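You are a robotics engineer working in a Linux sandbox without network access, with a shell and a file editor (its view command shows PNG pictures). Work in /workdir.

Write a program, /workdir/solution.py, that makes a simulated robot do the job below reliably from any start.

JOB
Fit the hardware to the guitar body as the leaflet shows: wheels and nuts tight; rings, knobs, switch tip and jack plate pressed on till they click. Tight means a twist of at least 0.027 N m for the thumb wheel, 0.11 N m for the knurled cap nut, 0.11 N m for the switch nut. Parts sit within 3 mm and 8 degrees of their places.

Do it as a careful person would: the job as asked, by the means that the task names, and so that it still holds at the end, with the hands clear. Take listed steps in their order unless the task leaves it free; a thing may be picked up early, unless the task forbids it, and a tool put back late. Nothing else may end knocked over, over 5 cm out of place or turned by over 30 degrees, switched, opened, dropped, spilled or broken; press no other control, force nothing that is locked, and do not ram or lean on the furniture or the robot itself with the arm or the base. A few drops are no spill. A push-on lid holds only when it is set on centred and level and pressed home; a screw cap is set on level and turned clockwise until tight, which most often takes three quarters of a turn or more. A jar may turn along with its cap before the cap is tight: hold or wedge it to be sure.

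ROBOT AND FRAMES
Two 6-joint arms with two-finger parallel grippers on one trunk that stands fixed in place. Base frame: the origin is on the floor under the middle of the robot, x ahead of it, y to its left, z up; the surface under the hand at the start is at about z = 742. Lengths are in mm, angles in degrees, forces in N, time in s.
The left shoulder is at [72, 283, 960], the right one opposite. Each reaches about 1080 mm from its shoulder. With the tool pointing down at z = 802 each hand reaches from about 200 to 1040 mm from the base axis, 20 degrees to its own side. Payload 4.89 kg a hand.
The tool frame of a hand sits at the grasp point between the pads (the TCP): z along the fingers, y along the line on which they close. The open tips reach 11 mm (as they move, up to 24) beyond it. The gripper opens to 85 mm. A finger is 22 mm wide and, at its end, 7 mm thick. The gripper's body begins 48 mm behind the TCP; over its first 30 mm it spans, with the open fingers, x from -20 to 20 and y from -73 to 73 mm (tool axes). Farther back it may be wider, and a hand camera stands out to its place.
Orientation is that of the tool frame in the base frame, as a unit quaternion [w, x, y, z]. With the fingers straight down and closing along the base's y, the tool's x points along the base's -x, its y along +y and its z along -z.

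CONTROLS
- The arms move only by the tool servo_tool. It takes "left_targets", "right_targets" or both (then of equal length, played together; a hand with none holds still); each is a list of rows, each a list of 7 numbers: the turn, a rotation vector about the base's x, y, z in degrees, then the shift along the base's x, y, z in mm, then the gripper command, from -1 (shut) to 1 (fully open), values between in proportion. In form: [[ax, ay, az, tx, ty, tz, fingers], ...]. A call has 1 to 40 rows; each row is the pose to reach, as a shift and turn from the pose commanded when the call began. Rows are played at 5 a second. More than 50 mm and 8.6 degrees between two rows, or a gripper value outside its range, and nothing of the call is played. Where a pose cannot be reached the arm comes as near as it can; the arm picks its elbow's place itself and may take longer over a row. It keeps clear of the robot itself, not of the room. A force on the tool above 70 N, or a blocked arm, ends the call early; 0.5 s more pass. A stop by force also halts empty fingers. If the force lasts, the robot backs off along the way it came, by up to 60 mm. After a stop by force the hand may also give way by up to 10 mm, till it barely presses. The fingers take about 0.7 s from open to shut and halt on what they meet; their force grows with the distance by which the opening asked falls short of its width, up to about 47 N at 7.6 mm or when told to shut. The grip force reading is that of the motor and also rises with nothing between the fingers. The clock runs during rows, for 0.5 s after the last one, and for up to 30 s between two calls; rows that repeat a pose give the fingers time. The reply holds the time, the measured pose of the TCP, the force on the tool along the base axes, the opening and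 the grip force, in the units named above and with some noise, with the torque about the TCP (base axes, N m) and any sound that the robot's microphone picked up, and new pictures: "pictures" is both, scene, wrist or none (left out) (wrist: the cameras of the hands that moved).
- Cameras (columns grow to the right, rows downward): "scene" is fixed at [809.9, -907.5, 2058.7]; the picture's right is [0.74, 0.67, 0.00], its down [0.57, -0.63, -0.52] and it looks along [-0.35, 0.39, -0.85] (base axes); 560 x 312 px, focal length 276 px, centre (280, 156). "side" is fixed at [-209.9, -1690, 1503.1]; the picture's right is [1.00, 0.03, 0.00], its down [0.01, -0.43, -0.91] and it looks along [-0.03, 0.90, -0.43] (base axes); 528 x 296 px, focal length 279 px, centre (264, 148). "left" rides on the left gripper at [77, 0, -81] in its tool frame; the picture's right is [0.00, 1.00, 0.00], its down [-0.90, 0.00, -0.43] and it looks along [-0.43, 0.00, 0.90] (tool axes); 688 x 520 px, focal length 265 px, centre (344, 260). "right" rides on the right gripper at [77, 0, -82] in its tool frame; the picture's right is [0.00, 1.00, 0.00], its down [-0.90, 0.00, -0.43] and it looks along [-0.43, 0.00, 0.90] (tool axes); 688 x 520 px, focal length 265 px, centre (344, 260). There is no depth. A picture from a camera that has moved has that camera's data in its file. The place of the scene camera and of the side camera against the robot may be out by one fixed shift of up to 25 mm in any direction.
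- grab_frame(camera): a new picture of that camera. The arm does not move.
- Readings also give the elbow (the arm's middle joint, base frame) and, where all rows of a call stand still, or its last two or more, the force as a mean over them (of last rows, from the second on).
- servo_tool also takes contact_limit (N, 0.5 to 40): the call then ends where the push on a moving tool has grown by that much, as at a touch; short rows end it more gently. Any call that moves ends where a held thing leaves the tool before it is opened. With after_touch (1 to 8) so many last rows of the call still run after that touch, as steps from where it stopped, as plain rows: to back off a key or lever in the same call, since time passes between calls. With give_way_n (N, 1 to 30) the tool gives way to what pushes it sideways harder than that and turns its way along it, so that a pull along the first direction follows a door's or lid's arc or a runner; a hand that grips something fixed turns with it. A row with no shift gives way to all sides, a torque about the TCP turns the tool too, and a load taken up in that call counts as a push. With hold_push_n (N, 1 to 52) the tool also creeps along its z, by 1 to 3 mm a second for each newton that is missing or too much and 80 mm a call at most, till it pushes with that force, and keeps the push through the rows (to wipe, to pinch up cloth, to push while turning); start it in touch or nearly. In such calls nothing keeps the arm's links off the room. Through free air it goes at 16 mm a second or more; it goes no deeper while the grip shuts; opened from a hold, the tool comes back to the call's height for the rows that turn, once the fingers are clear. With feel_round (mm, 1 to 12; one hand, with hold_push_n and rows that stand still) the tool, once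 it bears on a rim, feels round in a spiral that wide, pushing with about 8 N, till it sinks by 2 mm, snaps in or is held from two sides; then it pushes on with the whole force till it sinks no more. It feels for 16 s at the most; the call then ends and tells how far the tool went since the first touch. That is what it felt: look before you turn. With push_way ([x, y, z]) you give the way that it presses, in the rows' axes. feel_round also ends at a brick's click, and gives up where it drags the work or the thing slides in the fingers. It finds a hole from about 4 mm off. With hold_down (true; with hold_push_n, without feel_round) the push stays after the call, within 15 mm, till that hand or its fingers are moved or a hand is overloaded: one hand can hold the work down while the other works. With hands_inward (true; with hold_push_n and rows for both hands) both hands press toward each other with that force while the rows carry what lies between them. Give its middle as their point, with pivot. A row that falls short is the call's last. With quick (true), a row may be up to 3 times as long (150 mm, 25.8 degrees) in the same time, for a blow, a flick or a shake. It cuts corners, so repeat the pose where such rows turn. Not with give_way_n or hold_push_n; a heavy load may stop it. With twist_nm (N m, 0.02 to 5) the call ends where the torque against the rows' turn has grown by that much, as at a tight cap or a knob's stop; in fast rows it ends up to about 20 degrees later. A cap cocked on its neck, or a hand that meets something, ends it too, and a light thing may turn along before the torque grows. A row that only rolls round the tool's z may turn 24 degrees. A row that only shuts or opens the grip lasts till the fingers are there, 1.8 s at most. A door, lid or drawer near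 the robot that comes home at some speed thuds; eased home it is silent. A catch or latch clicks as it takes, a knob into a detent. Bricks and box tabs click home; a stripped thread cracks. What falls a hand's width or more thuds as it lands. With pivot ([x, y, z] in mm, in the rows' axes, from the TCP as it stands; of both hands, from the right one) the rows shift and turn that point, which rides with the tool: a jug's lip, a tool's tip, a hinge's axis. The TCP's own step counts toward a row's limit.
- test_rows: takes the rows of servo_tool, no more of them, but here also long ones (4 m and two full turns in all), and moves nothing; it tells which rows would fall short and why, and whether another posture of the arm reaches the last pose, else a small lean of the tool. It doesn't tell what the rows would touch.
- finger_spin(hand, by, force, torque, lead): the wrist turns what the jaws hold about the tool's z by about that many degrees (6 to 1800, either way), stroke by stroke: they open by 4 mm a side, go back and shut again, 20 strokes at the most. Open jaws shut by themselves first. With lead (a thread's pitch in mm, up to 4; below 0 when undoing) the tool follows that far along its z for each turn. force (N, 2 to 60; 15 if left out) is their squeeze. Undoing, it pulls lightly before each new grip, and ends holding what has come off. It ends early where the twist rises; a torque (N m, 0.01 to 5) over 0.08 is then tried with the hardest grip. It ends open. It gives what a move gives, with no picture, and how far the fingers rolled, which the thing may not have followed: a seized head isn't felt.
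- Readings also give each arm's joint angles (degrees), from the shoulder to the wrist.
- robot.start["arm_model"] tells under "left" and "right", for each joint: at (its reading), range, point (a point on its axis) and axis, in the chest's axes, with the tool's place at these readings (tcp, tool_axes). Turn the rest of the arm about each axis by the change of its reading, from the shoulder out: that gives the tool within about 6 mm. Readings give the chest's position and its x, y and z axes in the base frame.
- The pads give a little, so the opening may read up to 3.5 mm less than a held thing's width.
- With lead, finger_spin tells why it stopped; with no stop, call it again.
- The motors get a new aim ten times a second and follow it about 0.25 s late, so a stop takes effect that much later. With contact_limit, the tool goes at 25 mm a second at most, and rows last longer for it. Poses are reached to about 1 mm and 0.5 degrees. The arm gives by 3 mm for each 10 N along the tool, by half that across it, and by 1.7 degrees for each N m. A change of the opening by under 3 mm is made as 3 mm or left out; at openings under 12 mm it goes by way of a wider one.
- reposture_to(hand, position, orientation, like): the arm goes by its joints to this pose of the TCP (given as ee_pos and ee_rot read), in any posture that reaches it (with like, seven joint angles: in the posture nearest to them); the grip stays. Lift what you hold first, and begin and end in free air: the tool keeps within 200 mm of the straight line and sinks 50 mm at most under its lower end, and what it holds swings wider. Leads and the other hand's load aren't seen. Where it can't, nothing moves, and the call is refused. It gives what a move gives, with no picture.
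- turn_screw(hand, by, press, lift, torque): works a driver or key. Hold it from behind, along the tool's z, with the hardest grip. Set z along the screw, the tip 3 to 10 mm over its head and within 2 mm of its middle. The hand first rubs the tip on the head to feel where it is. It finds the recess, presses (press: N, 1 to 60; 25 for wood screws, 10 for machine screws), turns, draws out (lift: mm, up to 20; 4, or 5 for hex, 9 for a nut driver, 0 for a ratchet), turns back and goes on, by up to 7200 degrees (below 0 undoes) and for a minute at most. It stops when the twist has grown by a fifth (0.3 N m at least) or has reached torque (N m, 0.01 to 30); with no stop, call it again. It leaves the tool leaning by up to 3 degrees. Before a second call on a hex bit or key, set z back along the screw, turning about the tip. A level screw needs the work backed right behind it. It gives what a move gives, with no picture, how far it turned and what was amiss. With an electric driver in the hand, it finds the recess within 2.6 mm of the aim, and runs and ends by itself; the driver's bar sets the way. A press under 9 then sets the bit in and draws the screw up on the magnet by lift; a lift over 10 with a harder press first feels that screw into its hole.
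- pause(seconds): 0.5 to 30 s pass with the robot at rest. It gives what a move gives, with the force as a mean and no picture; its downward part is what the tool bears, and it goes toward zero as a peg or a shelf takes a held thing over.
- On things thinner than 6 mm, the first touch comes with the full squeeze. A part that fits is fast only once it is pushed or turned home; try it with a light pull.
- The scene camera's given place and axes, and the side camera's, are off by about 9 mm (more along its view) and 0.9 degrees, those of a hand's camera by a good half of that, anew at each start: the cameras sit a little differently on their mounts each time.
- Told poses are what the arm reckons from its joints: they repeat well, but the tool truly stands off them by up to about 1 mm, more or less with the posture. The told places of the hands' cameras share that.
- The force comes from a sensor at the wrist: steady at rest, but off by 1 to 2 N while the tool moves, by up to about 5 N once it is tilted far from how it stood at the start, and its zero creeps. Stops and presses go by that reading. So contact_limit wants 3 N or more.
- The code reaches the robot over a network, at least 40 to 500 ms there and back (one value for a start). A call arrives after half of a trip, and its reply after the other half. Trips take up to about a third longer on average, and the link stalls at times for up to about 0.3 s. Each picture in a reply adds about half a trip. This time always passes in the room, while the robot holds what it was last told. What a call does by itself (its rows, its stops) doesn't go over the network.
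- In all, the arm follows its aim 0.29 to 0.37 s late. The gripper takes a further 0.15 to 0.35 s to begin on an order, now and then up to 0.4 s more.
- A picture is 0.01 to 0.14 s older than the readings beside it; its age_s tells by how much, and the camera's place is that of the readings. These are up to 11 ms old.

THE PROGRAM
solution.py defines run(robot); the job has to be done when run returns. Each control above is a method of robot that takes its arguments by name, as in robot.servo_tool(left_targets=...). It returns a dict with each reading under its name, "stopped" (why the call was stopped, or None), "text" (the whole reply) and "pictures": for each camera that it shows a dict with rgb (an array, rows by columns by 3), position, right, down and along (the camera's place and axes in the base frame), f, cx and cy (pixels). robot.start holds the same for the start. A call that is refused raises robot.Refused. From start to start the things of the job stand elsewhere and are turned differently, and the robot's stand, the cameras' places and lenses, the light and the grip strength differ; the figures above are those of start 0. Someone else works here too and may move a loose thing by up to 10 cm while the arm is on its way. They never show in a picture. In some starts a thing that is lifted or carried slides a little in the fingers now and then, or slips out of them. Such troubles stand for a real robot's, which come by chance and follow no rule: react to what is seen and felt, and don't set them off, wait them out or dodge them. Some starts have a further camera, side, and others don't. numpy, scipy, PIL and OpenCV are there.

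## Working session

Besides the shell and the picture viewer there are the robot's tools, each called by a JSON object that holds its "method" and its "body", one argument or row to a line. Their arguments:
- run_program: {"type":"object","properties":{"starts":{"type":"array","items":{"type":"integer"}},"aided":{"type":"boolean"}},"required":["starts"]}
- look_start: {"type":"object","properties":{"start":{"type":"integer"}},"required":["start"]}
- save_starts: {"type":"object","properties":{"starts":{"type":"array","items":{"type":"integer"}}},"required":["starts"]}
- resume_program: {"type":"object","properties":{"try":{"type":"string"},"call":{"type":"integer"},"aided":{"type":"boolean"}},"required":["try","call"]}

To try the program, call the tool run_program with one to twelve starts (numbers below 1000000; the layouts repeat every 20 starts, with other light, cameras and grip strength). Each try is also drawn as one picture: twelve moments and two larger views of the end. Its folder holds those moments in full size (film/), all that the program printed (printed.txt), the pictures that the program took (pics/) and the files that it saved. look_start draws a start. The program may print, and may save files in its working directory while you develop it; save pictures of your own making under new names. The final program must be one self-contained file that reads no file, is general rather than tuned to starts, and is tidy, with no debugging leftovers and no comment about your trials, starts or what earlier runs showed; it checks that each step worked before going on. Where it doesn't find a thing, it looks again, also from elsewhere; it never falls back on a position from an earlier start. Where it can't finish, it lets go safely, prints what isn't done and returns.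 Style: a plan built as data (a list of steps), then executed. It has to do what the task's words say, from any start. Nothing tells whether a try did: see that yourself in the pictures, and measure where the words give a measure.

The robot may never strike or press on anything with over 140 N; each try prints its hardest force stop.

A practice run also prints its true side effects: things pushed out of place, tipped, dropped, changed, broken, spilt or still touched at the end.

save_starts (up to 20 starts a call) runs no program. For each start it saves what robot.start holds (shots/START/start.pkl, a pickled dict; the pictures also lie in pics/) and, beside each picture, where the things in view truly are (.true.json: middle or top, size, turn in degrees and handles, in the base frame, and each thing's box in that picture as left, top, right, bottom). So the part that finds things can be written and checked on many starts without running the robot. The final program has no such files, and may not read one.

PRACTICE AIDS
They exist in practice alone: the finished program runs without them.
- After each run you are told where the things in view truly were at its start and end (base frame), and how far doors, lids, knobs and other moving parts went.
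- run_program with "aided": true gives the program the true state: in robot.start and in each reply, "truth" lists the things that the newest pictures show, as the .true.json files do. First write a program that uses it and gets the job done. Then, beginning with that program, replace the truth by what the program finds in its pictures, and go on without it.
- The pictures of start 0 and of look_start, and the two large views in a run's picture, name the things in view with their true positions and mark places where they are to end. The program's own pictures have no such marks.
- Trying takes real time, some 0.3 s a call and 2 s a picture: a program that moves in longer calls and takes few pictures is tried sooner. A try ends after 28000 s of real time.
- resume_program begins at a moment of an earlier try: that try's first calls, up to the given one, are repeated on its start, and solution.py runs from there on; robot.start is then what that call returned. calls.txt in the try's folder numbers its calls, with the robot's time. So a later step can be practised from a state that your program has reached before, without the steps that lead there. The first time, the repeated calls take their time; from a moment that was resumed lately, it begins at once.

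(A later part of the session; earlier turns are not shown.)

```bash
cd /workdir && cat src/10_geometry.py src/20_catalogue.py src/30_arm.py
```

```text
"""Fits the hardware to the guitar body in the order of the leaflet.

Things are found by laying the edges of simple solid models on the hand cameras' pictures.
Lengths are in mm and angles in degrees; a pose is a 4 x 4 matrix.
"""
import contextlib
import copy
import functools
import itertools
from collections import namedtuple

import cv2
import numpy as np
from scipy.interpolate import CubicSpline
from scipy.optimize import least_squares
from scipy.spatial.transform import Rotation

# ---------------------------------------------------------------- poses

X, Y, Z = np.eye(3)
FINGERS_DOWN = np.diag([-1.0, 1.0, -1.0, 1.0])


def pose(rotation=None, position=(0, 0, 0)):
    out = np.eye(4)
    if rotation is not None:
        out[:3, :3] = rotation
    out[:3, 3] = position
    return out


def shift(x=0.0, y=0.0, z=0.0):
    return pose(None, (x, y, z))


def scaling(scale):
    return pose(scale * np.eye(3))


def turn(vector):
    """The pose that turns about a rotation vector."""
    return pose(cv2.Rodrigues(np.radians(np.asarray(vector, float)))[0])


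def turn_between(start, end):
    return Rotation.from_matrix(end[:3, :3] @ start[:3, :3].T).as_rotvec(degrees=True)


def nudged(start, move=(0, 0, 0), spin=(0, 0, 0)):
    """The pose moved along, and turned in its place about, the outer frame's axes."""
    return pose(turn(spin)[:3, :3] @ start[:3, :3], start[:3, 3] + move)


def inverse(frame):
    return pose(frame[:3, :3].T, -frame[:3, :3].T @ frame[:3, 3])


def apply(frame, points):
    return np.asarray(points) @ frame[:3, :3].T + frame[:3, 3]


def length(vectors):
    return np.sqrt(np.sum(np.square(vectors), axis=-1))


def unit(vectors):
    return vectors / np.maximum(length(vectors), 1e-9)[..., None]


def angle(a, b):
    return np.degrees(np.arccos(np.clip(unit(a) @ unit(b), -1, 1)))


def heading(frame):
    return np.degrees(np.arctan2(frame[1, 0] - frame[0, 1], frame[0, 0] + frame[1, 1]))


def lean(frame):
    return angle(frame[:3, 2], Z)


# ---------------------------------------------------------------- solid models

class Prism(namedtuple('Prism', 'half_x half_y corner low high x y hollow')):
    """A rounded rectangle drawn out along z: a block, a cylinder, or a hole of that form."""

    @property
    def bounds(self):
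        return np.array([(self.x - self.half_x, self.y - self.half_y, self.low),
                         (self.x + self.half_x, self.y + self.half_y, self.high)])

    def distance(self, points):
        """About how far the points lie outside (below zero: inside)."""
        dx = np.abs(points[..., 0] - self.x) - (self.half_x - self.corner)
        dy = np.abs(points[..., 1] - self.y) - (self.half_y - self.corner)
        side = (np.sqrt(np.maximum(dx, 0) ** 2 + np.maximum(dy, 0) ** 2)
                + np.minimum(np.maximum(dx, dy), 0) - self.corner)
        return np.maximum(side, np.maximum(self.low - points[..., 2], points[..., 2] - self.high))

    def rim(self, spacing):
        """Points round the cross-section, and the outward normals there."""
        core = np.array([self.half_x, self.half_y]) - self.corner
        points, normals = [], []
        signs = np.array([(1, 1), (-1, 1), (-1, -1), (1, -1), (1, 1)])
        for k in range(4):
            count = max(int(round(self.corner * np.pi / 2 / spacing)), 1 if core.max() > 0 else 3)
            around = (k + (np.arange(count) + 0.5) / count) * np.pi / 2
            out = np.c_[np.cos(around), np.sin(around)]
            points.append(core * signs[k] + self.corner * out)
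            normals.append(out)
            side = core * (signs[k + 1] - signs[k])
            count = int(round(length(side) / spacing))
            out = (signs[k] + signs[k + 1]) / 2
            points.append(core * signs[k] + self.corner * out + np.outer(np.arange(count) + 0.5, side) / max(count, 1))
            normals.append(np.tile(out, (count, 1)))
        return np.vstack(points) + (self.x, self.y), np.vstack(normals)

    @functools.lru_cache(None)
    def corners(self):
        """A few points whose hull is about the prism."""
        around = np.radians([90 * quarter + step for quarter in range(4) for step in (0.01, 22.5, 45, 67.5, 89.99)])
        out = np.c_[np.cos(around), np.sin(around)]
        ring = np.sign(out) * (self.half_x - self.corner, self.half_y - self.corner) + self.corner * out
        return np.array([(x + self.x, y + self.y, z) for x, y in ring for z in (self.low, self.high)])

    def flanks(self, eye, spacing):
        """Points on the two upright lines along which the prism is seen edge-on."""
        core = np.array([self.half_x, self.half_y]) - self.corner
        eye = eye[:2] - (self.x, self.y)
        count = int((self.high - self.low) / spacing)
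        heights = self.low + (np.arange(count) + 0.5) / max(count, 1) * (self.high - self.low)
        lines = [np.empty((0, 3))]
        for sx, sy in itertools.product((1, -1), repeat=2):
            towards = eye - core * (sx, sy)
            reach = np.hypot(*towards)
            if count and reach > self.corner + 1:
                for way in (1, -1):
                    around = np.arctan2(towards[1], towards[0]) + way * np.arccos(self.corner / reach)
                    out = np.array([np.cos(around), np.sin(around)])
                    if out[0] * sx >= 0 and out[1] * sy >= 0:
                        foot = core * (sx, sy) + self.corner * out + (self.x, self.y)
                        lines.append(np.c_[np.tile(foot, (count, 1)), heights])
        return np.vstack(lines)


def block(size_x, size_y, corner, low, high, x=0.0, y=0.0, hollow=False):
    return Prism(size_x / 2, size_y / 2, min(corner, size_x / 2, size_y / 2), low, high, x, y, hollow)


def disc(diameter, low, high, x=0.0, y=0.0, hollow=False):
    return block(diameter, diameter, diameter, low, high, x, y, hollow)


class Solid:
    """Prisms less the hollow ones, with the edges that a camera sees of them."""

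    def __init__(self, prisms, scale=1.0, spacing=1.5):
        self.prisms = [Prism(*(scale * v for v in p[:7]), p.hollow) for p in prisms]
        self.filled = [p for p in self.prisms if not p.hollow]
        self.spacing = spacing
        points, tangents, normals, facing = [], [], [], []
        for prism in self.prisms:
            rim, out = prism.rim(spacing)
            flat = np.zeros(len(rim))
            for height, way in ((prism.low, -1), (prism.high, 1)):
                points.append(np.c_[rim, flat + height])
                tangents.append(np.c_[-out[:, 1], out[:, 0], flat])
                normals.append(np.c_[out, flat] * (-1 if prism.hollow else 1))
                facing.append(flat + way)
        self.points, self.tangents, self.normals, self.facing = map(
            np.concatenate, (points, tangents, normals, facing))
        self.middle = (self.points.min(0) + self.points.max(0)) / 2
        self.radius = length(self.points - self.middle).max()

    def distance(self, points):
        out = np.min([p.distance(points) for p in self.filled], axis=0)
        for prism in self.prisms:
            if prism.hollow:
                out = np.maximum(out, -prism.distance(points))
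        return out

    def hides(self, points, eye):
        """Which of the points the solid hides from the eye, all in its own frame."""
        rays = eye - points + 1e-6
        hidden = np.zeros(len(points), bool)
        for prism in self.filled:
            crossings = (prism.bounds[:, None] - points) / rays
            enter, leave = np.maximum(crossings.min(0).max(1), 0), crossings.max(0).min(1)
            near = (leave > enter + 1e-3) & ~hidden
            if near.any():
                steps = enter[near, None] + (leave - enter)[near, None] * (0.1, 0.3, 0.5, 0.7, 0.9)
                hidden[near] = (self.distance(points[near, None] + steps[..., None] * rays[near, None]) < -0.12).any(1)
        return hidden

    def edges(self, eye):
        """Points on the edges in sight, their tangents, and which of them lie on the outline."""
        towards = eye - self.points
        wall = np.sum(towards * self.normals, axis=1) > 0
        face = towards[:, 2] * self.facing > 0
        keep = wall | face
        flanks = np.vstack([p.flanks(eye, self.spacing) for p in self.filled])
        points = np.vstack([self.points[keep], flanks])
        tangents = np.vstack([self.tangents[keep], np.tile(Z, (len(flanks), 1))])
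        outline = np.r_[(wall ^ face)[keep], np.ones(len(flanks), bool)]
        keep = ~self.hides(points, eye)
        return points[keep], tangents[keep], outline[keep]



# ---------------------------------------------------------------- the things, at scale 1

USUAL_SCALE = 0.96
BODY_OUTLINE = [
    (28.6, -163.2), (39.0, -172.2), (50.1, -184.0), (62.1, -193.7), (80.7, -198.7), (101.7, -194.3),
    (118.9, -180.2), (130.8, -158.6), (133.9, -134.7), (130.3, -109.8), (121.4, -85.8), (110.7, -60.1),
    (104.8, -38.3), (103.4, -20.7), (106.3, 0.1), (115.1, 25.3), (128.9, 52.0), (142.8, 80.8), (149.4, 105.8),
    (151.4, 129.5), (148.7, 158.7), (138.6, 180.1), (122.3, 191.1), (101.4, 195.2), (80.4, 191.3), (58.5, 182.5),
    (37.0, 176.0), (12.3, 173.3), (-12.5, 176.2), (-36.3, 183.0), (-60.0, 191.4), (-87.2, 196.3), (-111.8, 191.1),
    (-130.7, 178.2), (-144.3, 155.5), (-151.5, 126.4), (-152.5, 98.4), (-146.6, 70.4), (-133.6, 43.0),
    (-118.0, 21.3), (-106.5, 1.8), (-102.0, -18.7), (-104.0, -39.3), (-111.8, -61.9), (-116.9, -86.0),
    (-111.8, -108.7), (-99.2, -122.6), (-80.9, -129.2), (-62.3, -132.6), (-48.0, -139.1), (-37.2, -149.1),
    (-28.6, -154.2)]
NECK_POCKET = [(-28.5, -91.5), (28.5, -91.5)]
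BODY_THICKNESS = 42
CAVITIES = [block(71.6, 39.6, 3.3, -16, 0, 0, 48), block(71.6, 19.6, 10, -16, 0, 0, -12),
            block(71.6, 19.6, 10, -16, 0, 0, -66), disc(17.8, -16, 0, -86, 157)]


@functools.lru_cache(None)
def body_loops():
    """The edges of the body's top as closed chains of points: the outline, then the cavities."""
    knots = np.r_[0, np.cumsum(length(np.diff(BODY_OUTLINE, axis=0)))]
    curve = CubicSpline(knots, BODY_OUTLINE)(np.arange(0, knots[-1], 3))
    corners = np.array([BODY_OUTLINE[-1], *NECK_POCKET, BODY_OUTLINE[0]])
    pocket = [np.linspace(a, b, 20, endpoint=False) for a, b in zip(corners, corners[1:])]
    loops = [np.vstack([curve, *pocket])] + [cavity.rim(1.5)[0] for cavity in CAVITIES]
    return [np.c_[loop, np.zeros(len(loop))] for loop in loops]


def pins(places, *steps):
    """Stepped pins, each step a (diameter, top), standing at the places."""
    lows = [0] + [top for _, top in steps]
    return [[disc(diameter, low, top, x, y) for (diameter, top), low in zip(steps, lows)] for x, y in places]


STUDS, POSTS, SWITCH = [(-41, 137), (41, 137)], [(-37, 95), (37, 95)], (-79, -78)
INNER_POTS, OUTER_POTS = [(-88, 98), (-88, 50)], [(-122, 122), (-124, 74)]
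BODY_PINS = (pins(STUDS, (13.5, 3.5), (7.4, 18)) + pins(POSTS, (7.3, 2), (3.3, 16.6))
             + pins(INNER_POTS + OUTER_POTS, (11, 2), (5.7, 14.1))
             + pins([SWITCH], (10.1, 7.9), (5.5, 14), (3.2, 22.2)))


class BodyModel:
    """The edges of the guitar body's top and of the pins that stand on it."""

    def __init__(self, scale=1.0):
        self.points = scale * np.vstack(body_loops())
        self.tangents = unit(np.vstack([np.roll(loop, -1, 0) - np.roll(loop, 1, 0) for loop in body_loops()]))
        self.pins = [Solid(pin, scale, 2) for pin in BODY_PINS]

    def edges(self, eye):
        own = self.points, self.tangents, np.ones(len(self.points), bool)
        return [np.concatenate(column) for column in zip(own, *(pin.edges(eye) for pin in self.pins))]


BOARD = block(340, 850, 8, -14, 0)
RAIL_HEIGHT = 7

# The furniture keeps its size. It is given from the board's middle, with heights above the table.
TABLE = block(555, 940, 1, -1, 0, 62)
EASEL = [block(10, 110, 1, 0, 67 + 17 * k, 175 + 10 * k, y) for k in range(18) for y in (-165, -55, 55, 165)]
NEIGHBOURS = [block(450, 300, 1, 0, 45, -160, 635), block(240, 320, 1, 0, 90, 200, 637)]

# across:  the width between the pads, which close along the part's x
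# tips:    how high above the part's foot the fingertips are to be
# turns:   in how many turns about its z the part looks the same (0: in all)
# rests:   the turns about its y in which it can lie
# shade:   1 for a light part, -1 for a dark one, 0 for one that mirrors
# rack:    what it is kept on, from the part's foot
# marks:   what tells its top from its foot where the form doesn't
Kind = namedtuple('Kind', 'name prisms across tips turns rests shade rack marks', defaults=[(), ()])


def poles(*rows):
    return [disc(4, 26, 26.1, x, y) for x in rows for y in STRINGS]


def bore(diameter):
    return [disc(diameter, -0.1, 0)]


def rails(width, apart):
    return [block(width, 6, 1, -RAIL_HEIGHT, 0, 0, y) for y in (-apart / 2, apart / 2)]


def peg(foot, pin, height):
    return [disc(foot, -7, 0), disc(pin, 0, height)]


STRINGS = 10.4 * (np.arange(6) - 2.5)
NARROW_PICKUP = [block(18, 70, 9, 0, 6), block(18, 70, 9, 6, 26)]

TAILPIECE = Kind('tailpiece', [block(18, 99, 9, 0, 6.6), block(14, 60, 3, 6.6, 12.3),
                               disc(8.7, 0, 6.6, 0, -41, True), disc(8.7, 0, 6.6, 0, 41, True)],
                 18, 1, 2, (0, 90, 109, 180), 0, rails(26, 44), [block(14, 60, 3, 12.2, 12.3)])
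WHEEL = Kind('thumb wheel', [disc(16.1, 0, 5), disc(4.3, 0, 5, hollow=True)], 16.6, 0.3, 0, (0, 90), 0, peg(10, 3.3, 4))
BRIDGE = Kind('bridge', [block(12, 85, 4, 0, 8), block(3.3, 61, 0.5, 8, 11.5),
                         disc(4.8, 0, 8, 0, -37, True), disc(4.8, 0, 8, 0, 37, True)],
              12, 1, 2, (0, 90, 140), 0, rails(20, 44), [block(3.3, 8.4, 0.5, 11.4, 11.5, 0, y) for y in STRINGS])
CAP_NUT = Kind('cap nut', [disc(14.7, 0, 13.7), disc(8.4, 0, 10, hollow=True)],
               15.2, 7.5, 0, (0, 90, 180), 0, peg(12, 7, 8), bore(7.8))
SILVER_PICKUP = Kind('silver pickup', [block(38, 70, 2.5, 0, 6), block(37.6, 69.6, 2.5, 6, 26)],
                     38, 18.5, 2, (0, 90, 180), 0, marks=poles(-9.5, 9.5))
BLACK_PICKUP = Kind('black pickup', NARROW_PICKUP, 18, 18.5, 2, (0, 90, 180), -1, marks=poles(0))
WHITE_PICKUP = BLACK_PICKUP._replace(name='white pickup', shade=1)
WIDE_RING = Kind('wide ring', [block(50, 90, 5, 0, 5), block(39.7, 71.6, 3.3, 0, 5, hollow=True)],
                 50, 1.3, 2, (0,), 1, rails(58, 80))
NARROW_RING = Kind('narrow ring', [block(30, 90, 5, 0, 5), block(19.6, 71.6, 10, 0, 5, hollow=True)],
                   30, 1.3, 2, (0,), 1, rails(38, 80))
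JACK_PLATE = Kind('jack plate', [block(34, 34, 4, 14.5, 16.2), disc(16, 0, 14.5), disc(11, 16.2, 18.6),
                                 disc(6.4, 12, 18.6, hollow=True)], 34, 10.5, 4, (0, 58, 168), 0, [disc(25.6, -1.5, 14.5)])
WASHER = Kind('switch washer', [disc(33.6, 0, 1.6), disc(12.4, 0, 1.6, hollow=True)],
              34, -3, 0, (0,), 1, peg(24, 11, 5))
SWITCH_NUT = Kind('switch nut', [disc(18.2, 0, 5.8), disc(12.3, 0, 5.8, hollow=True)],
                  18.7, 1.8, 0, (0, 90), 0, peg(15, 11, 5))
SWITCH_TIP = Kind('switch tip', [disc(9.3, 0, 12.6), disc(7.6, 12.6, 15), disc(4, 0, 8, hollow=True)],
                  9.8, 3, 0, (0, 90), 0, peg(8, 3, 6))
CREAM_KNOB = Kind('cream knob', [disc(21.2, 0, 14.4), disc(6, 0, 11, hollow=True)],
                  21.4, 3, 0, (0, 90, 180), 1, peg(14, 5.7, 8), bore(6))
BLACK_KNOB = CREAM_KNOB._replace(name='black knob', shade=-1)


# ---------------------------------------------------------------- the arms

OPEN, SHUT = 85.0, 0.0


class Trouble(Exception):
    """Something did not go as it should."""


def tip_depth(width):
    """How far the fingertips reach beyond the TCP at this opening."""
    return np.sqrt(57.15 ** 2 - (width / 2 - 5.3) ** 2) - 33.05


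def hand_pieces(width):
    """The corners of the convex pieces that make up the gripper, in the tool's frame."""
    gap, tip = width / 2, tip_depth(width)
    finger = [(11, [(gap, tip), (gap + 7, tip), (gap + 7, tip - 38), (gap, tip - 38)]),
              (7.5, [(gap + 7, tip - 3), (gap + 14, tip - 11), (gap + 18, tip - 42), (gap + 7, tip - 42)]),
              (18, [(gap + 1, tip - 45), (gap + 7, tip - 42), (gap + 15, tip - 46), (24, -78), (4, -78)]),
              (14, [(gap + 7, tip - 43), (gap + 30, tip - 45), (73, -88 - gap / 3), (30, -95)])]
    palm = [(20, 20, -52), (32, 22, -70), (38, 36, -88)]
    pieces = [[(x, side * y, z) for x in (-half, half) for y, z in shape] for half, shape in finger for side in (1, -1)]
    pieces.append([(sx * x, sy * y, z) for sx in (1, -1) for sy in (1, -1) for x, y, z in palm])
    return [np.array(piece, float) for piece in pieces]


@functools.lru_cache(None)
def hand_points(width):
    """Points all over the gripper and its camera, in the tool's frame."""
    camera = np.array(list(itertools.product((50, 102), (-23, 23), (-118, -68))), float)
    flange = np.array(list(itertools.product((-38, 38), (-38, 38), (-200, -95))), float)
    points = [np.linspace(a, b, 7) for piece in hand_pieces(width) + [camera, flange]
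              for a, b in itertools.combinations(piece, 2)]
    return np.unique(np.vstack(points).round(1), axis=0)


class Arm:
    """One arm: what it last read, what it can reach, its moves, and the part it holds with its pose in the hand."""

    BALL = 58 * unit(np.array([p for p in itertools.product((-1, 0, 1), repeat=3) if any(p)], float))

    def __init__(self, robot, side):
        self.robot, self.side = robot, side
        model = robot.start['arm_model'][side]
        joints, across = np.array(model['point']), np.array(model['axis'][1])
        self.base = joints[0] + robot.start['chest position']
        self.offset = (joints[6] - joints[0]) @ across
        self.span = length(np.cross(joints[[3, 4]] - joints[[1, 3]], across)).sum()
        self.wrist, self.hand = np.abs(model['axis'][5:] @ (model['tcp'] - joints[5]))
        self.mount = np.eye(4)
        self.part, self.hold, self.heard = None, None, ''
        self.read(robot.start)
        self.aim, self.readings = self.tool, 1
        self.fingers = min(self.width, OPEN)

    def read(self, reply):
        w, x, y, z = reply[self.side + '_ee_rot']
        self.tool = pose(Rotation.from_quat([x, y, z, w]).as_matrix(), reply[self.side + '_ee_pos'])
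        self.force = np.array(reply[self.side + '_force'])
        self.moment = np.array(reply[self.side + '_moment'])
        self.width = reply[self.side + '_gripper_width']
        self.stopped = reply['stopped'] or ('it fell short' if 'out of reach' in reply['text'] else None)
        self.heard += str(reply.get('heard') or '')
        note('read', self, reply)  # dev

    def posture(self, tool):
        """For a pose of the tool: the wrist's three joints, and the angle of the last."""
        last = tool[:3, 3] - self.hand * tool[:3, 2]
        x, y, _ = last - self.base
        bearing = np.arctan2(y, x) - np.arcsin(self.offset / max(np.hypot(x, y), 200))
        across = np.array([-np.sin(bearing), np.cos(bearing), 0])
        link = unit(np.cross(tool[:3, 2], across))
        middle = last - self.wrist * link
        roll = np.degrees(np.arctan2(link @ tool[:3, 1], -link @ tool[:3, 0]))
        return np.array([middle - self.offset * across, middle, last]), roll

    def slack(self, tool):
        """About how many mm the pose lies inside the arm's reach."""
        joints, roll = self.posture(tool)
        first = joints[0] - self.base
        inner = length(first[:2]) + 0.55 * min(first[2], 160) - 177
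        return min(self.span - 6 - length(first), inner, 10 * (168 - abs(roll)))

    def body_points(self, tool, width):
        wrist = self.posture(tool)[0][:, None] + self.BALL
        return np.vstack([apply(tool, hand_points(round(width))), *wrist])

    def turning(self, start, end, count):
        """Orientations from start to end, the way round that the last joint allows."""
        axis = np.cross(start[:3, 2], end[:3, 2])
        swing = unit(axis) * angle(start[:3, 2], end[:3, 2])
        twist = heading(inverse(turn(swing) @ start) @ end)
        twist += 360 * round((self.posture(end)[1] - self.posture(start)[1] - twist) / 360)
        count = max(count, int((abs(twist) + length(swing)) / 8) + 1)
        return [turn(swing * t) @ start @ turn(Z * twist * t) for t in np.linspace(0, 1, count + 1)]

    def follow(self, path, stride=40.0, rest=0, **options):
        """Moves through the poses and rests some rows at the last; tells why it stopped early, if it did."""
        poses = []
        for start, end in zip([self.aim, *path], path):
            move, spin = end[:3, 3] - start[:3, 3], turn_between(start, end)
            count = int(max(length(move) / stride, length(spin) / 8.3)) + 1
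            poses += [nudged(start, move * k / count, spin * k / count) for k in range(1, count + 1)]
        poses += poses[-1:] * rest
        while poses:
            rows = []
            for target in poses[:40]:
                spin = turn_between(self.aim, target)
                if length(spin) > 160 or rows and length(spin - rows[-1][:3]) > 8.5:
                    break
                rows.append([*spin, *(target - self.aim)[:3, 3], 2 * self.fingers / OPEN - 1])
            self.read(self.robot.servo_tool(**{self.side + '_targets': np.round(rows, 4).tolist()}, **options))
            self.track(poses[len(rows) - 1], options)
            self.check_grip()
            poses = [] if self.stopped else poses[len(rows):]
        return self.stopped

    def track(self, target, options):
        """Keeps up with the commanded pose, which the rows count from and the readings scatter around."""
        if 'hold_push_n' in options:
            target = nudged(target, Z * (self.tool[2, 3] - 0.3 * self.force[2] - target[2, 3]))
            self.aim = nudged(target, (self.tool - target)[:3, 3] * (1, 1, 0)) if 'feel_round' in options else target
            self.readings = 1
            return
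        move, spin = (self.tool - target)[:3, 3], turn_between(target, self.tool)
        self.readings = 1 if self.stopped or length(move) > 2 or length(spin) > 1.5 else min(self.readings + 1, 8)
        self.aim = nudged(target, move / self.readings, spin / self.readings)

    def check_grip(self):
        if self.part and ('left the tool' in (self.stopped or '') or self.width < 5):
            part, self.part = self.part, None
            part.last_seen = apply(self.tool @ self.hold, part.shape.middle)
            raise Trouble(f'the {part.name} slipped out of the hand')

    def move_by(self, move, **options):
        return self.follow([nudged(self.aim, move)], **options)

    def set_fingers(self, width):
        self.fingers = float(np.clip(width, SHUT, OPEN))
        self.follow([self.aim], rest=2)

    def push_down(self, force, **options):
        self.follow([self.aim], rest=7, hold_push_n=force, push_way=[0, 0, -1], **options)

    def spin(self, by, torque, lead):
        """Turns what is between the jaws clockwise; tells how far, and whether the twist rose to the torque."""
        reply = self.robot.finger_spin(hand=self.side, by=by, force=18, torque=torque, lead=lead)
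        self.read(reply)
        self.aim, self.readings, self.fingers = self.tool, 1, self.width
        return reply.get('fingers rolled', 0), 'twist' in (self.stopped or '')

    def look(self):
        return View(self.robot.grab_frame(camera=self.side)['pictures'][self.side], self)
```

```bash
cd /workdir && cat src/40_view.py src/45_calibrate.py src/50_search.py src/55_relief.py
```

```text
# ---------------------------------------------------------------- pictures

EDGE_CONTRAST, FAINT_CONTRAST = 12, 5


class View:
    """A picture with the place of its camera."""

    def __init__(self, picture, arm=None):
        axes = np.transpose([picture['right'], picture['down'], picture['along']])
        self.told = pose(Rotation.from_matrix(axes).as_matrix(), picture['position'])
        self.focal, self.centre = picture['f'], np.array([picture['cx'], picture['cy']]) - 0.5
        self.rgb = np.asarray(picture['rgb'], np.uint8)
        self.arm = arm
        self.hand = [apply(arm.tool, piece) for piece in hand_pieces(arm.width)] if arm else []
        self.remount(arm.mount if arm else np.eye(4))
        note('view', self, picture)  # dev

    def remount(self, mount, margin=3):
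        """Corrects the camera's place, and marks which pixels the gripper leaves free."""
        self.camera = self.told @ mount
        self.eye = self.camera[:3, 3]
        free = np.pad(np.ones(np.subtract(self.rgb.shape[:2], 2), np.uint8), 1)
        for piece in self.hand:
            self.paint(free, piece, 0)
        self.free = cv2.erode(free, np.ones((2 * margin + 1,) * 2, np.uint8))
        self.overlook([])

    def overlook(self, things):
        """Leaves open to a search only those free pixels that show none of these known things."""
        known = np.zeros_like(self.free)
        for corners in things:
            if np.min((corners - self.eye) @ self.camera[:3, 2]) > 5:
                self.paint(known, corners, 1)
        self.open, self.fields = self.free & ~cv2.dilate(known, np.ones((5, 5), np.uint8)), {}

    def project(self, points):
        local = (points - self.eye) @ self.camera[:3, :3]
        return local[..., :2] * (self.focal / np.maximum(local[..., 2:], 1)) + self.centre

    def paint(self, image, corners, value):
        cv2.fillConvexPoly(image, cv2.convexHull(np.rint(self.project(corners)).astype(np.int32)), value)

    def smooth(self):
        """The picture with its grain evened out and its dark tones spread."""
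        return 16 * np.sqrt(cv2.GaussianBlur(self.rgb.astype(np.float32), (0, 0), 0.7) + 12)

    def field(self, blur):
        """For each pixel: the doubled direction of the edges near it (two layers), its lightness, and if it is open."""
        if blur not in self.fields:
            self.fields.clear()
            directions = cv2.GaussianBlur(self.ridges * self.open[..., None], (0, 0), blur) * (3.8 * blur)
            lightness = np.clip((cv2.cvtColor(self.rgb, cv2.COLOR_RGB2GRAY) - np.float32(95)) / 35, -1, 1)
            self.fields[blur] = np.dstack([directions, lightness, self.open]) * self.open[..., None]
        return self.fields[blur]

    def ridges(self):
        """The picture's edges, one pixel thin, as vectors at twice the angle of their normals."""
        dx, dy = (cv2.Sobel(self.smooth, -1, *order, scale=1 / 8) for order in ((1, 0), (0, 1)))
        doubled = np.dstack([np.sum(dx * dx - dy * dy, 2), np.sum(2 * dx * dy, 2)])
        power = length(doubled)
        normal = np.arctan2(doubled[..., 1], doubled[..., 0]) / 2
        pixels = np.dstack(np.indices(power.shape, np.float32)[::-1])
        beside = [cv2.remap(power, pixels + way * np.dstack([np.cos(normal), np.sin(normal)]), None, cv2.INTER_LINEAR)
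                  for way in (1, -1)]
        crest = (power >= np.maximum(*beside)) * self.free
        return doubled * (crest / (power + FAINT_CONTRAST ** 2))[..., None]

    def seek(self, points, tangents, reach):
        """Looks across the model's edges for edges in the picture, about that many pixels far.

        Gives each point's pixel, the direction across, the offset found, and how well it is borne out.
        """
        pixels = self.project(points)
        along = unit(self.project(points + 0.1 * tangents) - pixels)
        across = along[:, ::-1] * (-1, 1)
        steps = np.arange(-np.ceil(2.5 * reach) - 1, np.ceil(2.5 * reach) + 1.1, 0.5)
        lines = pixels[:, None] + across[:, None] * steps[:, None]
        profile = sum(sample(self.smooth, lines + k * along[:, None]) for k in (-0.8, 0.8)) / 2
        slope = length(profile[:, 2:] - profile[:, :-2])
        before, here, after = slope[:, :-2], slope[:, 1:-1], slope[:, 2:]
        peak = (here > before) & (here >= after)
        offsets = steps[2:-2] + peak * 0.25 * (before - after) / np.minimum(before + after - 2 * here, -1e-6)
        weights = peak * here ** 2 / (here ** 2 + EDGE_CONTRAST ** 2) * np.exp(-0.5 * (offsets / reach) ** 2)
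        total = weights.sum(1)
        return pixels, across, (weights * offsets).sum(1) / np.maximum(total, 1e-9), weights.max(1)


def sample(image, pixels, how=cv2.INTER_LINEAR):
    """The image's values at the pixels (column, row), zero outside."""
    flat = np.asarray(pixels, np.float32).reshape(-1, 2)
    padded = np.zeros((len(flat) // 256 + 1, 256, 2), np.float32)
    padded.reshape(-1, 2)[:len(flat)] = flat
    values = cv2.remap(image, padded, None, how).reshape(-1, *image.shape[2:])
    return values[:len(flat)].reshape(*np.shape(pixels)[:-1], *image.shape[2:])


def grid(xs, ys, z):
    """Points on a level plane; rows run along y and columns along x."""
    return np.stack(np.broadcast_arrays(xs[None], ys[:, None], z), axis=-1)


def spot_body(views, around, reach, cell, yaws, scales):
    """Matches the body's outline to the blue-green in the views: its likeness, pose and seeming scale."""
    points = grid(*(np.arange(-reach, reach, cell) + around[k] for k in (0, 1)), around[2])
    votes, seen = 0, 0
    for view in views:
        red, green, blue = cv2.split(cv2.blur(view.rgb, (3, 3)).astype(np.float32))
        teal = (np.minimum(green, blue) - red) / (np.minimum(green, blue) + red + 15)
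        pixels = view.project(points)
        votes += sample(np.clip((teal - 0.1) * 10, -1, 1) * view.free, pixels)
        seen += sample(view.free, pixels)
    votes /= np.maximum(seen, 1)
    half = int(230 / cell)
    found = []
    for yaw, scale in itertools.product(yaws, scales):
        outline, *holes = [np.rint(apply(turn(Z * yaw), loop)[:, :2] * scale / cell + half).astype(np.int32)
                           for loop in body_loops()]
        shape = cv2.fillPoly(np.zeros((2 * half + 1,) * 2, np.float32), [outline, *holes], 1)
        band = np.ones((2 * round(15 / cell) + 1,) * 2, np.uint8)
        pattern = 2 * shape - cv2.dilate(shape, band) - 0.7 * cv2.erode(shape, band)
        _, likeness, _, (column, row) = cv2.minMaxLoc(cv2.filter2D(votes, -1, pattern / np.abs(pattern).sum()))
        found.append((likeness, shift(*points[row, column]) @ turn(Z * yaw), scale))
    return max(found, key=lambda match: match[0])


def in_sight(model, frame, view, relief):
    """The model's edge points and tangents that the view shows with the model at that pose."""
    points, tangents, _ = model.edges(apply(np.linalg.inv(frame), view.eye))
    shown = sample(view.free, view.project(apply(frame, points)), cv2.INTER_NEAREST) > 0
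    if relief:
        shown &= ~relief.hides(apply(frame, points), view.eye)
    return points[shown], tangents[shown]


def align(model, views, placing, spread, reaches, values=None, relief=None):
    """Lays the model's edges on those in the views, seeking them ever more narrowly.

    placing(values, view) is the model's pose for some values, and spread tells how far each may lie from zero.
    Gives the best values, and for each view how well each of its edge points is borne out.
    """
    values = np.zeros(len(spread)) if values is None else values
    for count, reach in enumerate(reaches):
        if count % 4 == 0:
            sights = [in_sight(model, placing(values, view), view, relief) for view in views]
        stiffness = np.diag(np.asarray(spread, float) ** -2)
        pull = -stiffness @ values
        supports = []
        for view, (points, tangents) in zip(views, sights):
            frame = placing(values, view)
            pixels, across, offsets, support = view.seek(apply(frame, points), tangents @ frame[:3, :3].T, reach)
            moved = [view.project(apply(placing(values + step, view), points)) for step in 1e-4 * np.eye(len(values))]
            slopes = np.sum((moved - pixels) * across, axis=2) / 1e-4
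            weights = support / (support + 0.3) / (2 * reach ** 2)
            stiffness += (slopes * weights) @ slopes.T
            pull += (slopes * weights) @ offsets
            supports.append(support)
        values = values + np.linalg.solve(stiffness, pull)
    return values, supports


def calibrate(views, body):
    """From views all round the body: its pose, its scale, each camera's true seat, and how well all agrees."""
    sides = sorted({view.arm.side for view in views})
    spread = np.array([30, 30, 15, 0.05, 0.05, 10, 0.06] + [8, 8, 8, 1.5, 1.5, 1.5] * len(sides))

    def mount(values, side):
        return nudged(np.eye(4), *values[7 + 6 * sides.index(side):][:6].reshape(2, 3))

    def placing(values, view):
        correction = view.camera @ inverse(view.told @ mount(values, view.arm.side))
        return correction @ nudged(body, values[:3], values[3:6]) @ scaling(USUAL_SCALE + values[6])

    marks, spotted = body_loops()[0][::12], []
    for view in views:
        view.remount(np.eye(4), 25)
        _, frame, scale = spot_body([view], body[:3, 3], 260, 4, heading(body) + np.arange(-10, 11, 2.5),
                                    np.arange(0.8, 1.15, 0.04))
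        pixels = view.project(apply(frame, scale * marks))
        spotted.append((view, pixels, sample(view.free, pixels)[:, None] / 15))

    def misfits(values):
        gaps = [weight * (view.project(apply(placing(values, view), marks)) - pixels) for view, pixels, weight in spotted]
        return np.r_[np.ravel(gaps), values / spread]

    values = least_squares(misfits, np.zeros(len(spread)), x_scale=spread, loss='soft_l1', max_nfev=12).x
    note('coarse', values)  # dev
    for reaches in ((9, 9, 7, 7, 5, 5, 4, 3), (3, 2, 2, 1.5, 1.5, 1, 1, 0.8)):
        values, supports = align(BodyModel(), views, placing, spread, reaches, values)
        for view in views:
            view.remount(mount(values, view.arm.side))
    note('calibrated', values, np.array([support.mean() for support in supports]))  # dev
    return (nudged(body, values[:3], values[3:6]), USUAL_SCALE + values[6],
            {side: mount(values, side) for side in sides}, min(support.mean() for support in supports))


# ---------------------------------------------------------------- finding loose parts

RANDOM = np.random.default_rng(0)


class Shape(Solid):
    """A kind of part at its present size."""

    def __init__(self, kind, scale):
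        super().__init__(kind.prisms, scale)
        self.kind, self.across, self.tips = kind, kind.across * scale, kind.tips * scale
        self.marks = kind.marks and Solid(kind.marks, scale, 0.8)
        self.dark_base = self.filled[0].high * kind.name.endswith('pickup')
        self.hull = np.vstack([prism.corners() for prism in self.filled[:3]])
        self.thickness = np.ptp(self.hull, axis=0).min()
        self.skin = np.array([(x, y, z) for prism in self.filled for x, y in prism.rim(1.5)[0]
                              for z in np.linspace(prism.low, prism.high, 5)])
        self.feet = 0.9 * (np.vstack([self.hull[::3], RANDOM.choice(self.skin, 30)]) - self.middle)
        inside = RANDOM.uniform(self.hull.min(0), self.hull.max(0), (400, 3))
        self.core = inside[self.distance(inside) < -0.3][:24]

    def aspects(self):
        """Directions all round the part; for each some edge points and tangents, and the shades over its core."""
        height = np.linspace(-1, 1, 120)
        around = np.arange(120) * np.pi * (3 - np.sqrt(5))
        ways = np.c_[np.sqrt(1 - height ** 2)[:, None] * np.c_[np.cos(around), np.sin(around)], height]
        table, shades = [], []
        for way in ways:
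            points, tangents, outline = self.edges(self.middle + 200 * way)
            share = np.cumsum((1 + outline) * np.where(points[:, 2] > self.dark_base - 0.3, 1, 0.3))
            chosen = np.searchsorted(share, (np.arange(64) + 0.5) / 64 * share[-1])
            table.append(np.vstack([points[chosen] - self.middle, self.core - self.middle, tangents[chosen]]))
            rays = self.core[:, None] + way * np.arange(self.radius, -0.5, -0.5)[:, None]
            surface = rays[np.arange(len(rays)), np.argmax(self.distance(rays) < 0.2, axis=1)]
            shades.append(np.where(surface[:, 2] > self.dark_base - 0.3, self.kind.shade, -1))
        return ways, np.array(table, np.float32).transpose(0, 2, 1).copy(), np.array(shades)

    def likeness(self, views, relief, turns, middles, blur):
        """How well the views bear out the part at many poses, each a rotation and the place of its middle."""
        ways, table, shades = self.aspects
        total, weight = np.zeros((2, len(middles)))
        for view in views:
            seen = np.flatnonzero(sample(view.free, view.project(middles)) & ~relief.hides(middles + 3 * Z, view.eye))
            aspect = np.argmax(np.einsum('nij,ni->nj', turns[seen], view.eye - middles[seen]) @ ways.T, axis=1)
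            local = (view.camera[:3, :3].T @ turns[seen]).astype(np.float32) @ table[aspect]
            local[:, :, :-64] += ((middles[seen] - view.eye) @ view.camera[:3, :3])[..., None]
            plane = local[:, :2, :-64] / np.maximum(local[:, 2:, :-64], 1)
            pixels = plane.transpose(0, 2, 1) * view.focal + view.centre.astype(np.float32)
            dx, dy = (local[:, :2, -64:] - plane[..., :64] * local[:, 2:, -64:]).transpose(1, 0, 2)
            field = sample(view.field(blur), pixels)
            doubled = np.array([dy * dy - dx * dx, -2 * dx * dy]) / (dx * dx + dy * dy + 1e-3)
            match = np.clip(field[:, :64, 0] * doubled[0] + field[:, :64, 1] * doubled[1], -0.2, 1)
            one_sided = np.hypot(*np.mean((match - match.mean(1)[:, None]) * doubled, axis=2))
            shown = field[:, :64, 3].mean(1)
            right_shade = np.minimum(np.mean(shades[aspect] * field[:, 64:, 2], 1) - 0.5, 0.3 + 0.1 * self.kind.shade)
            total[seen] += match.mean(1) - 0.6 * one_sided + 0.25 * abs(self.kind.shade) * right_shade * shown
            weight[seen] += shown
        return total / (weight + 0.5)

    def search(self, views, relief, spots):
        """Poses in which the part may lie about the spots, with their likeness, the best first."""
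        count = int(np.clip(len(spots) * 40, 4000, 80000))
        middles = spots[RANDOM.integers(len(spots), size=count)] + RANDOM.uniform(-3, 3, (count, 3))
        lies = np.c_[RANDOM.choice((0, *self.kind.rests), count), RANDOM.uniform(0, 360, count)]
        ground, normals = relief.footing(middles, RANDOM.random(count) < 0.5)
        props = np.clip(relief.height(middles, round(self.radius)) - ground, 0, 25) * (RANDOM.random(count) < 0.3)
        lies[:, 0] += RANDOM.uniform(-45, 45, count) * (props > 2)
        turns = (Rotation.from_rotvec(np.cross(Z, normals)) * Rotation.from_euler('yz', lies, degrees=True)).as_matrix()
        middles[:, 2] = ground - np.min(np.einsum('nij,ni->nj', turns, normals) @ (self.hull - self.middle)[::3].T, 1)
        middles[:, 2] += props * RANDOM.random(count)
        scores = np.concatenate([self.likeness(views, relief, turns[k:k + 2000], middles[k:k + 2000], 3.5)
                                 for k in range(0, count, 2000)])
        for keep, blur, step in ((150, 3.5, 2.5), (80, 2, 1.8), (60, 2, 1.4), (40, 2, 1), (30, 1, 0.8), (20, 1, 0.5)):
            chosen = self.distinct(turns, middles, scores, keep)
            turns, middles = turns[chosen], middles[chosen]
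            for _ in range(2):
                moves, spins = RANDOM.normal(0, step, (2, len(chosen), 24, 3)) * (np.arange(24) > 0)[:, None]
                turns = Rotation.from_rotvec(spins.reshape(-1, 3) / 22).as_matrix() @ np.repeat(turns, 24, 0)
                middles = (middles[:, None] + moves).reshape(-1, 3)
                scores = self.likeness(views, relief, turns, middles, blur) - self.unrest(relief, turns, middles)
                best = scores.reshape(-1, 24).argmax(1) + 24 * np.arange(len(chosen))
                turns, middles, scores = turns[best], middles[best], scores[best]
        return [(scores[k], pose(turns[k], middles[k]) @ shift(*-self.middle))
                for k in self.distinct(turns, middles, scores, 6)]

    def unrest(self, relief, turns, middles):
        """A penalty for poses in which the part would sink in, float, or lean where there is nothing to lean on."""
        corners = middles[:, None] + self.feet @ turns.transpose(0, 2, 1)
        ground, below = relief.ground(corners), relief.height(corners, 4)
        below = np.where(below < corners[..., 2] + 8, below, ground)
        sunk = np.max(ground - corners[..., 2], axis=1) - 1
        afloat = np.min(corners[..., 2] - below, axis=1) - 3
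        leans = np.degrees(np.arccos(np.clip(turns[:, 2, 2], -1, 1)))
        askew = np.abs(leans[:, None] - self.kind.rests).min(1)
        unpropped = (np.ptp(below, axis=1) < 2) * (askew - 6)
        return (0.01, 0.01, 0.002, 0.005) @ np.maximum([sunk, afloat, askew, unpropped], 0)

    def distinct(self, turns, middles, scores, count):
        """The indices of the best poses, leaving out those that are much like a better one."""
        order, chosen = np.argsort(-scores)[:3000], []
        while len(order) and len(chosen) < count:
            chosen.append(order[0])
            agreement = np.sum(turns[order] * turns[order[0]], axis=1)
            alike = (length(middles[order] - middles[order[0]]) < 6) & (agreement[:, 2] > 0.93)
            order = order[~(alike & ((np.abs(agreement[:, 1]) > 0.96) | (self.kind.turns == 0)))]
        return chosen

    def score(self, views, relief, frame):
        likeness = self.likeness(views, relief, frame[None, :3, :3], apply(frame, [self.middle]), 1)[0]
        return likeness + 0.35 * self.marks_show(views, relief, frame)

    def moved(self, frame, move=(0, 0, 0), spin=(0, 0, 0)):
        """The pose moved, and turned about the part's middle."""
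        return nudged(frame @ shift(*self.middle), move, spin) @ shift(*-self.middle)

    def squared(self, frame):
        """The nearest pose in which the part is upright, on its side or on its head."""
        askew = lean(frame) - 90 * round(lean(frame) / 90)
        return self.moved(frame, spin=askew * unit(np.cross(frame[:3, 2], Z)))

    def polish(self, views, relief, frame):
        """The nearest pose that fits the views' edges; it is level, or on its side, if it is nearly so."""
        for reaches in ((3, 2, 2, 1.5), (1.5, 1, 1, 0.8)):
            square = self.squared(frame)
            frame, tilt = (square, 0.01) if length(apply(square - frame, self.hull)).max() < 2.5 else (frame, 6)
            values, _ = align(self, views, lambda values, view: self.moved(frame, values[:3], values[3:]),
                              (2, 2, 2, tilt, tilt, 4), reaches, relief=relief)
            frame = self.moved(frame, values[:3], values[3:])
        return frame

    def marks_show(self, views, relief, frame):
        """How clearly the marks on the part's top, or the dark bore in its foot, show with the part at that pose."""
        lengthwise, crosswise = [], []
        for view in views if self.marks else []:
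            face, middle = apply(frame, [self.marks.middle, self.middle])
            points, tangents = in_sight(self.marks, frame, view, relief)
            if angle(view.eye - face, face - middle) < 75 and len(points):
                pixels, _, _, support = view.seek(apply(frame, points), tangents @ frame[:3, :3].T, 1)
                inner, outer = (np.median(sample(view.smooth, pixels + way * (pixels - view.project(face))))
                                for way in (-0.5, 0.4))
                support = support * (self.marks.middle[2] > 0 or inner < outer - 10) - 0.2
                lengthwise += list(support[np.abs(tangents[:, 1]) > 0.7])
                crosswise += list(support[np.abs(tangents[:, 1]) < 0.7])
        return min(sum(supports) / (len(supports) + 10) for supports in (lengthwise, crosswise))

    def readings(self, views, relief, point):
        """The poses in which close views may show the part at the point, each with its score."""
        frames = [frame for _, frame in self.search(views, relief, point + RANDOM.normal(0, 6, (250, 3)))[:4]]
        if self.marks:
            frames += [self.moved(frames[0], spin=roll * frames[0][:3, 1]) for roll in (90, -90, 180)]
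            frames.append(frames[-1] @ shift(z=-self.dark_base))
        for frame in (self.polish(views, relief, frame) for frame in frames):
            unrest = self.unrest(relief, frame[None, :3, :3], apply(frame, [self.middle]))[0]
            yield self.score(views, relief, frame) - unrest, frame


class Relief:
    """The heights of the bench and of the things on it, each given by its corners, on a grid of 1 mm."""

    def __init__(self, board, body, scale, things):
        self.frame = shift(350, 650) @ inverse(board)
        self.floor = np.full((1300, 800), board[2, 3] + BOARD.low * scale, np.float32)
        self.raise_to(self.floor, [apply(board, BOARD.corners() * scale)])
        loops = [self.cells(apply(body, loop * scale)) for loop in body_loops()]
        cv2.fillPoly(self.floor, [loops[0][:-59]], body[2, 3] + CAVITIES[0].low * scale)
        cv2.fillPoly(self.floor, loops, body[2, 3])
        self.above_parts = body[2, 3] + 35
        self.widened = {0: self.floor.copy()}
        self.raise_to(self.widened[0], things)

    def raise_to(self, heights, things):
        for corners in sorted(things, key=lambda corners: corners[:, 2].max()):
            cv2.fillConvexPoly(heights, cv2.convexHull(self.cells(corners)), corners[:, 2].max())

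    def cells(self, points):
        return np.rint(points @ self.frame[:2, :3].T + self.frame[:2, 3]).astype(np.int32)

    def read(self, heights, points):
        cells = self.cells(points)
        return heights[np.clip(cells[..., 1], 0, 1299), np.clip(cells[..., 0], 0, 799)]

    def ground(self, points):
        """The height of the table, board or body under each point."""
        return self.read(self.floor, points)

    def footing(self, points, astride):
        """The height and normal of what a part would lie on; where astride, it leans across steps."""
        around = np.array([self.ground(points + 14 * way) for way in (X, Y, -X, -Y)])
        slopes = np.clip((around[2:] - around[:2]).T / 34, -0.6, 0.6) * astride[:, None]
        heights = np.where(astride, (around.min(0) + around.max(0)) / 2, self.ground(points))
        return heights, unit(np.c_[slopes, np.ones(len(points))])

    def height(self, points, margin=0):
        """The greatest height within the margin round each point."""
        if margin not in self.widened:
            form = cv2.MORPH_ELLIPSE if margin < 8 else cv2.MORPH_RECT
            self.widened[margin] = cv2.dilate(self.widened[0], cv2.getStructuringElement(form, (2 * margin + 1,) * 2))
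        return self.read(self.widened[margin], points)

    def clearance(self, points, margin):
        return np.min(points[..., 2] - self.height(points, margin), axis=-1)

    def room(self, points, margin, berth):
        """How far the points could sink and keep the margin, and from tall things the wider berth."""
        high = points[:, 2] > self.above_parts
        return np.min(points[:, 2] - np.where(high, self.height(points, berth), self.height(points, margin)))

    def hides(self, points, eye):
        steps = np.array([0.03, 0.06, 0.1, 0.15, 0.2, 0.27, 0.4, 0.6])[:, None]
        return self.clearance(points[:, None] + steps * (eye - points)[:, None], 0) < 0
```

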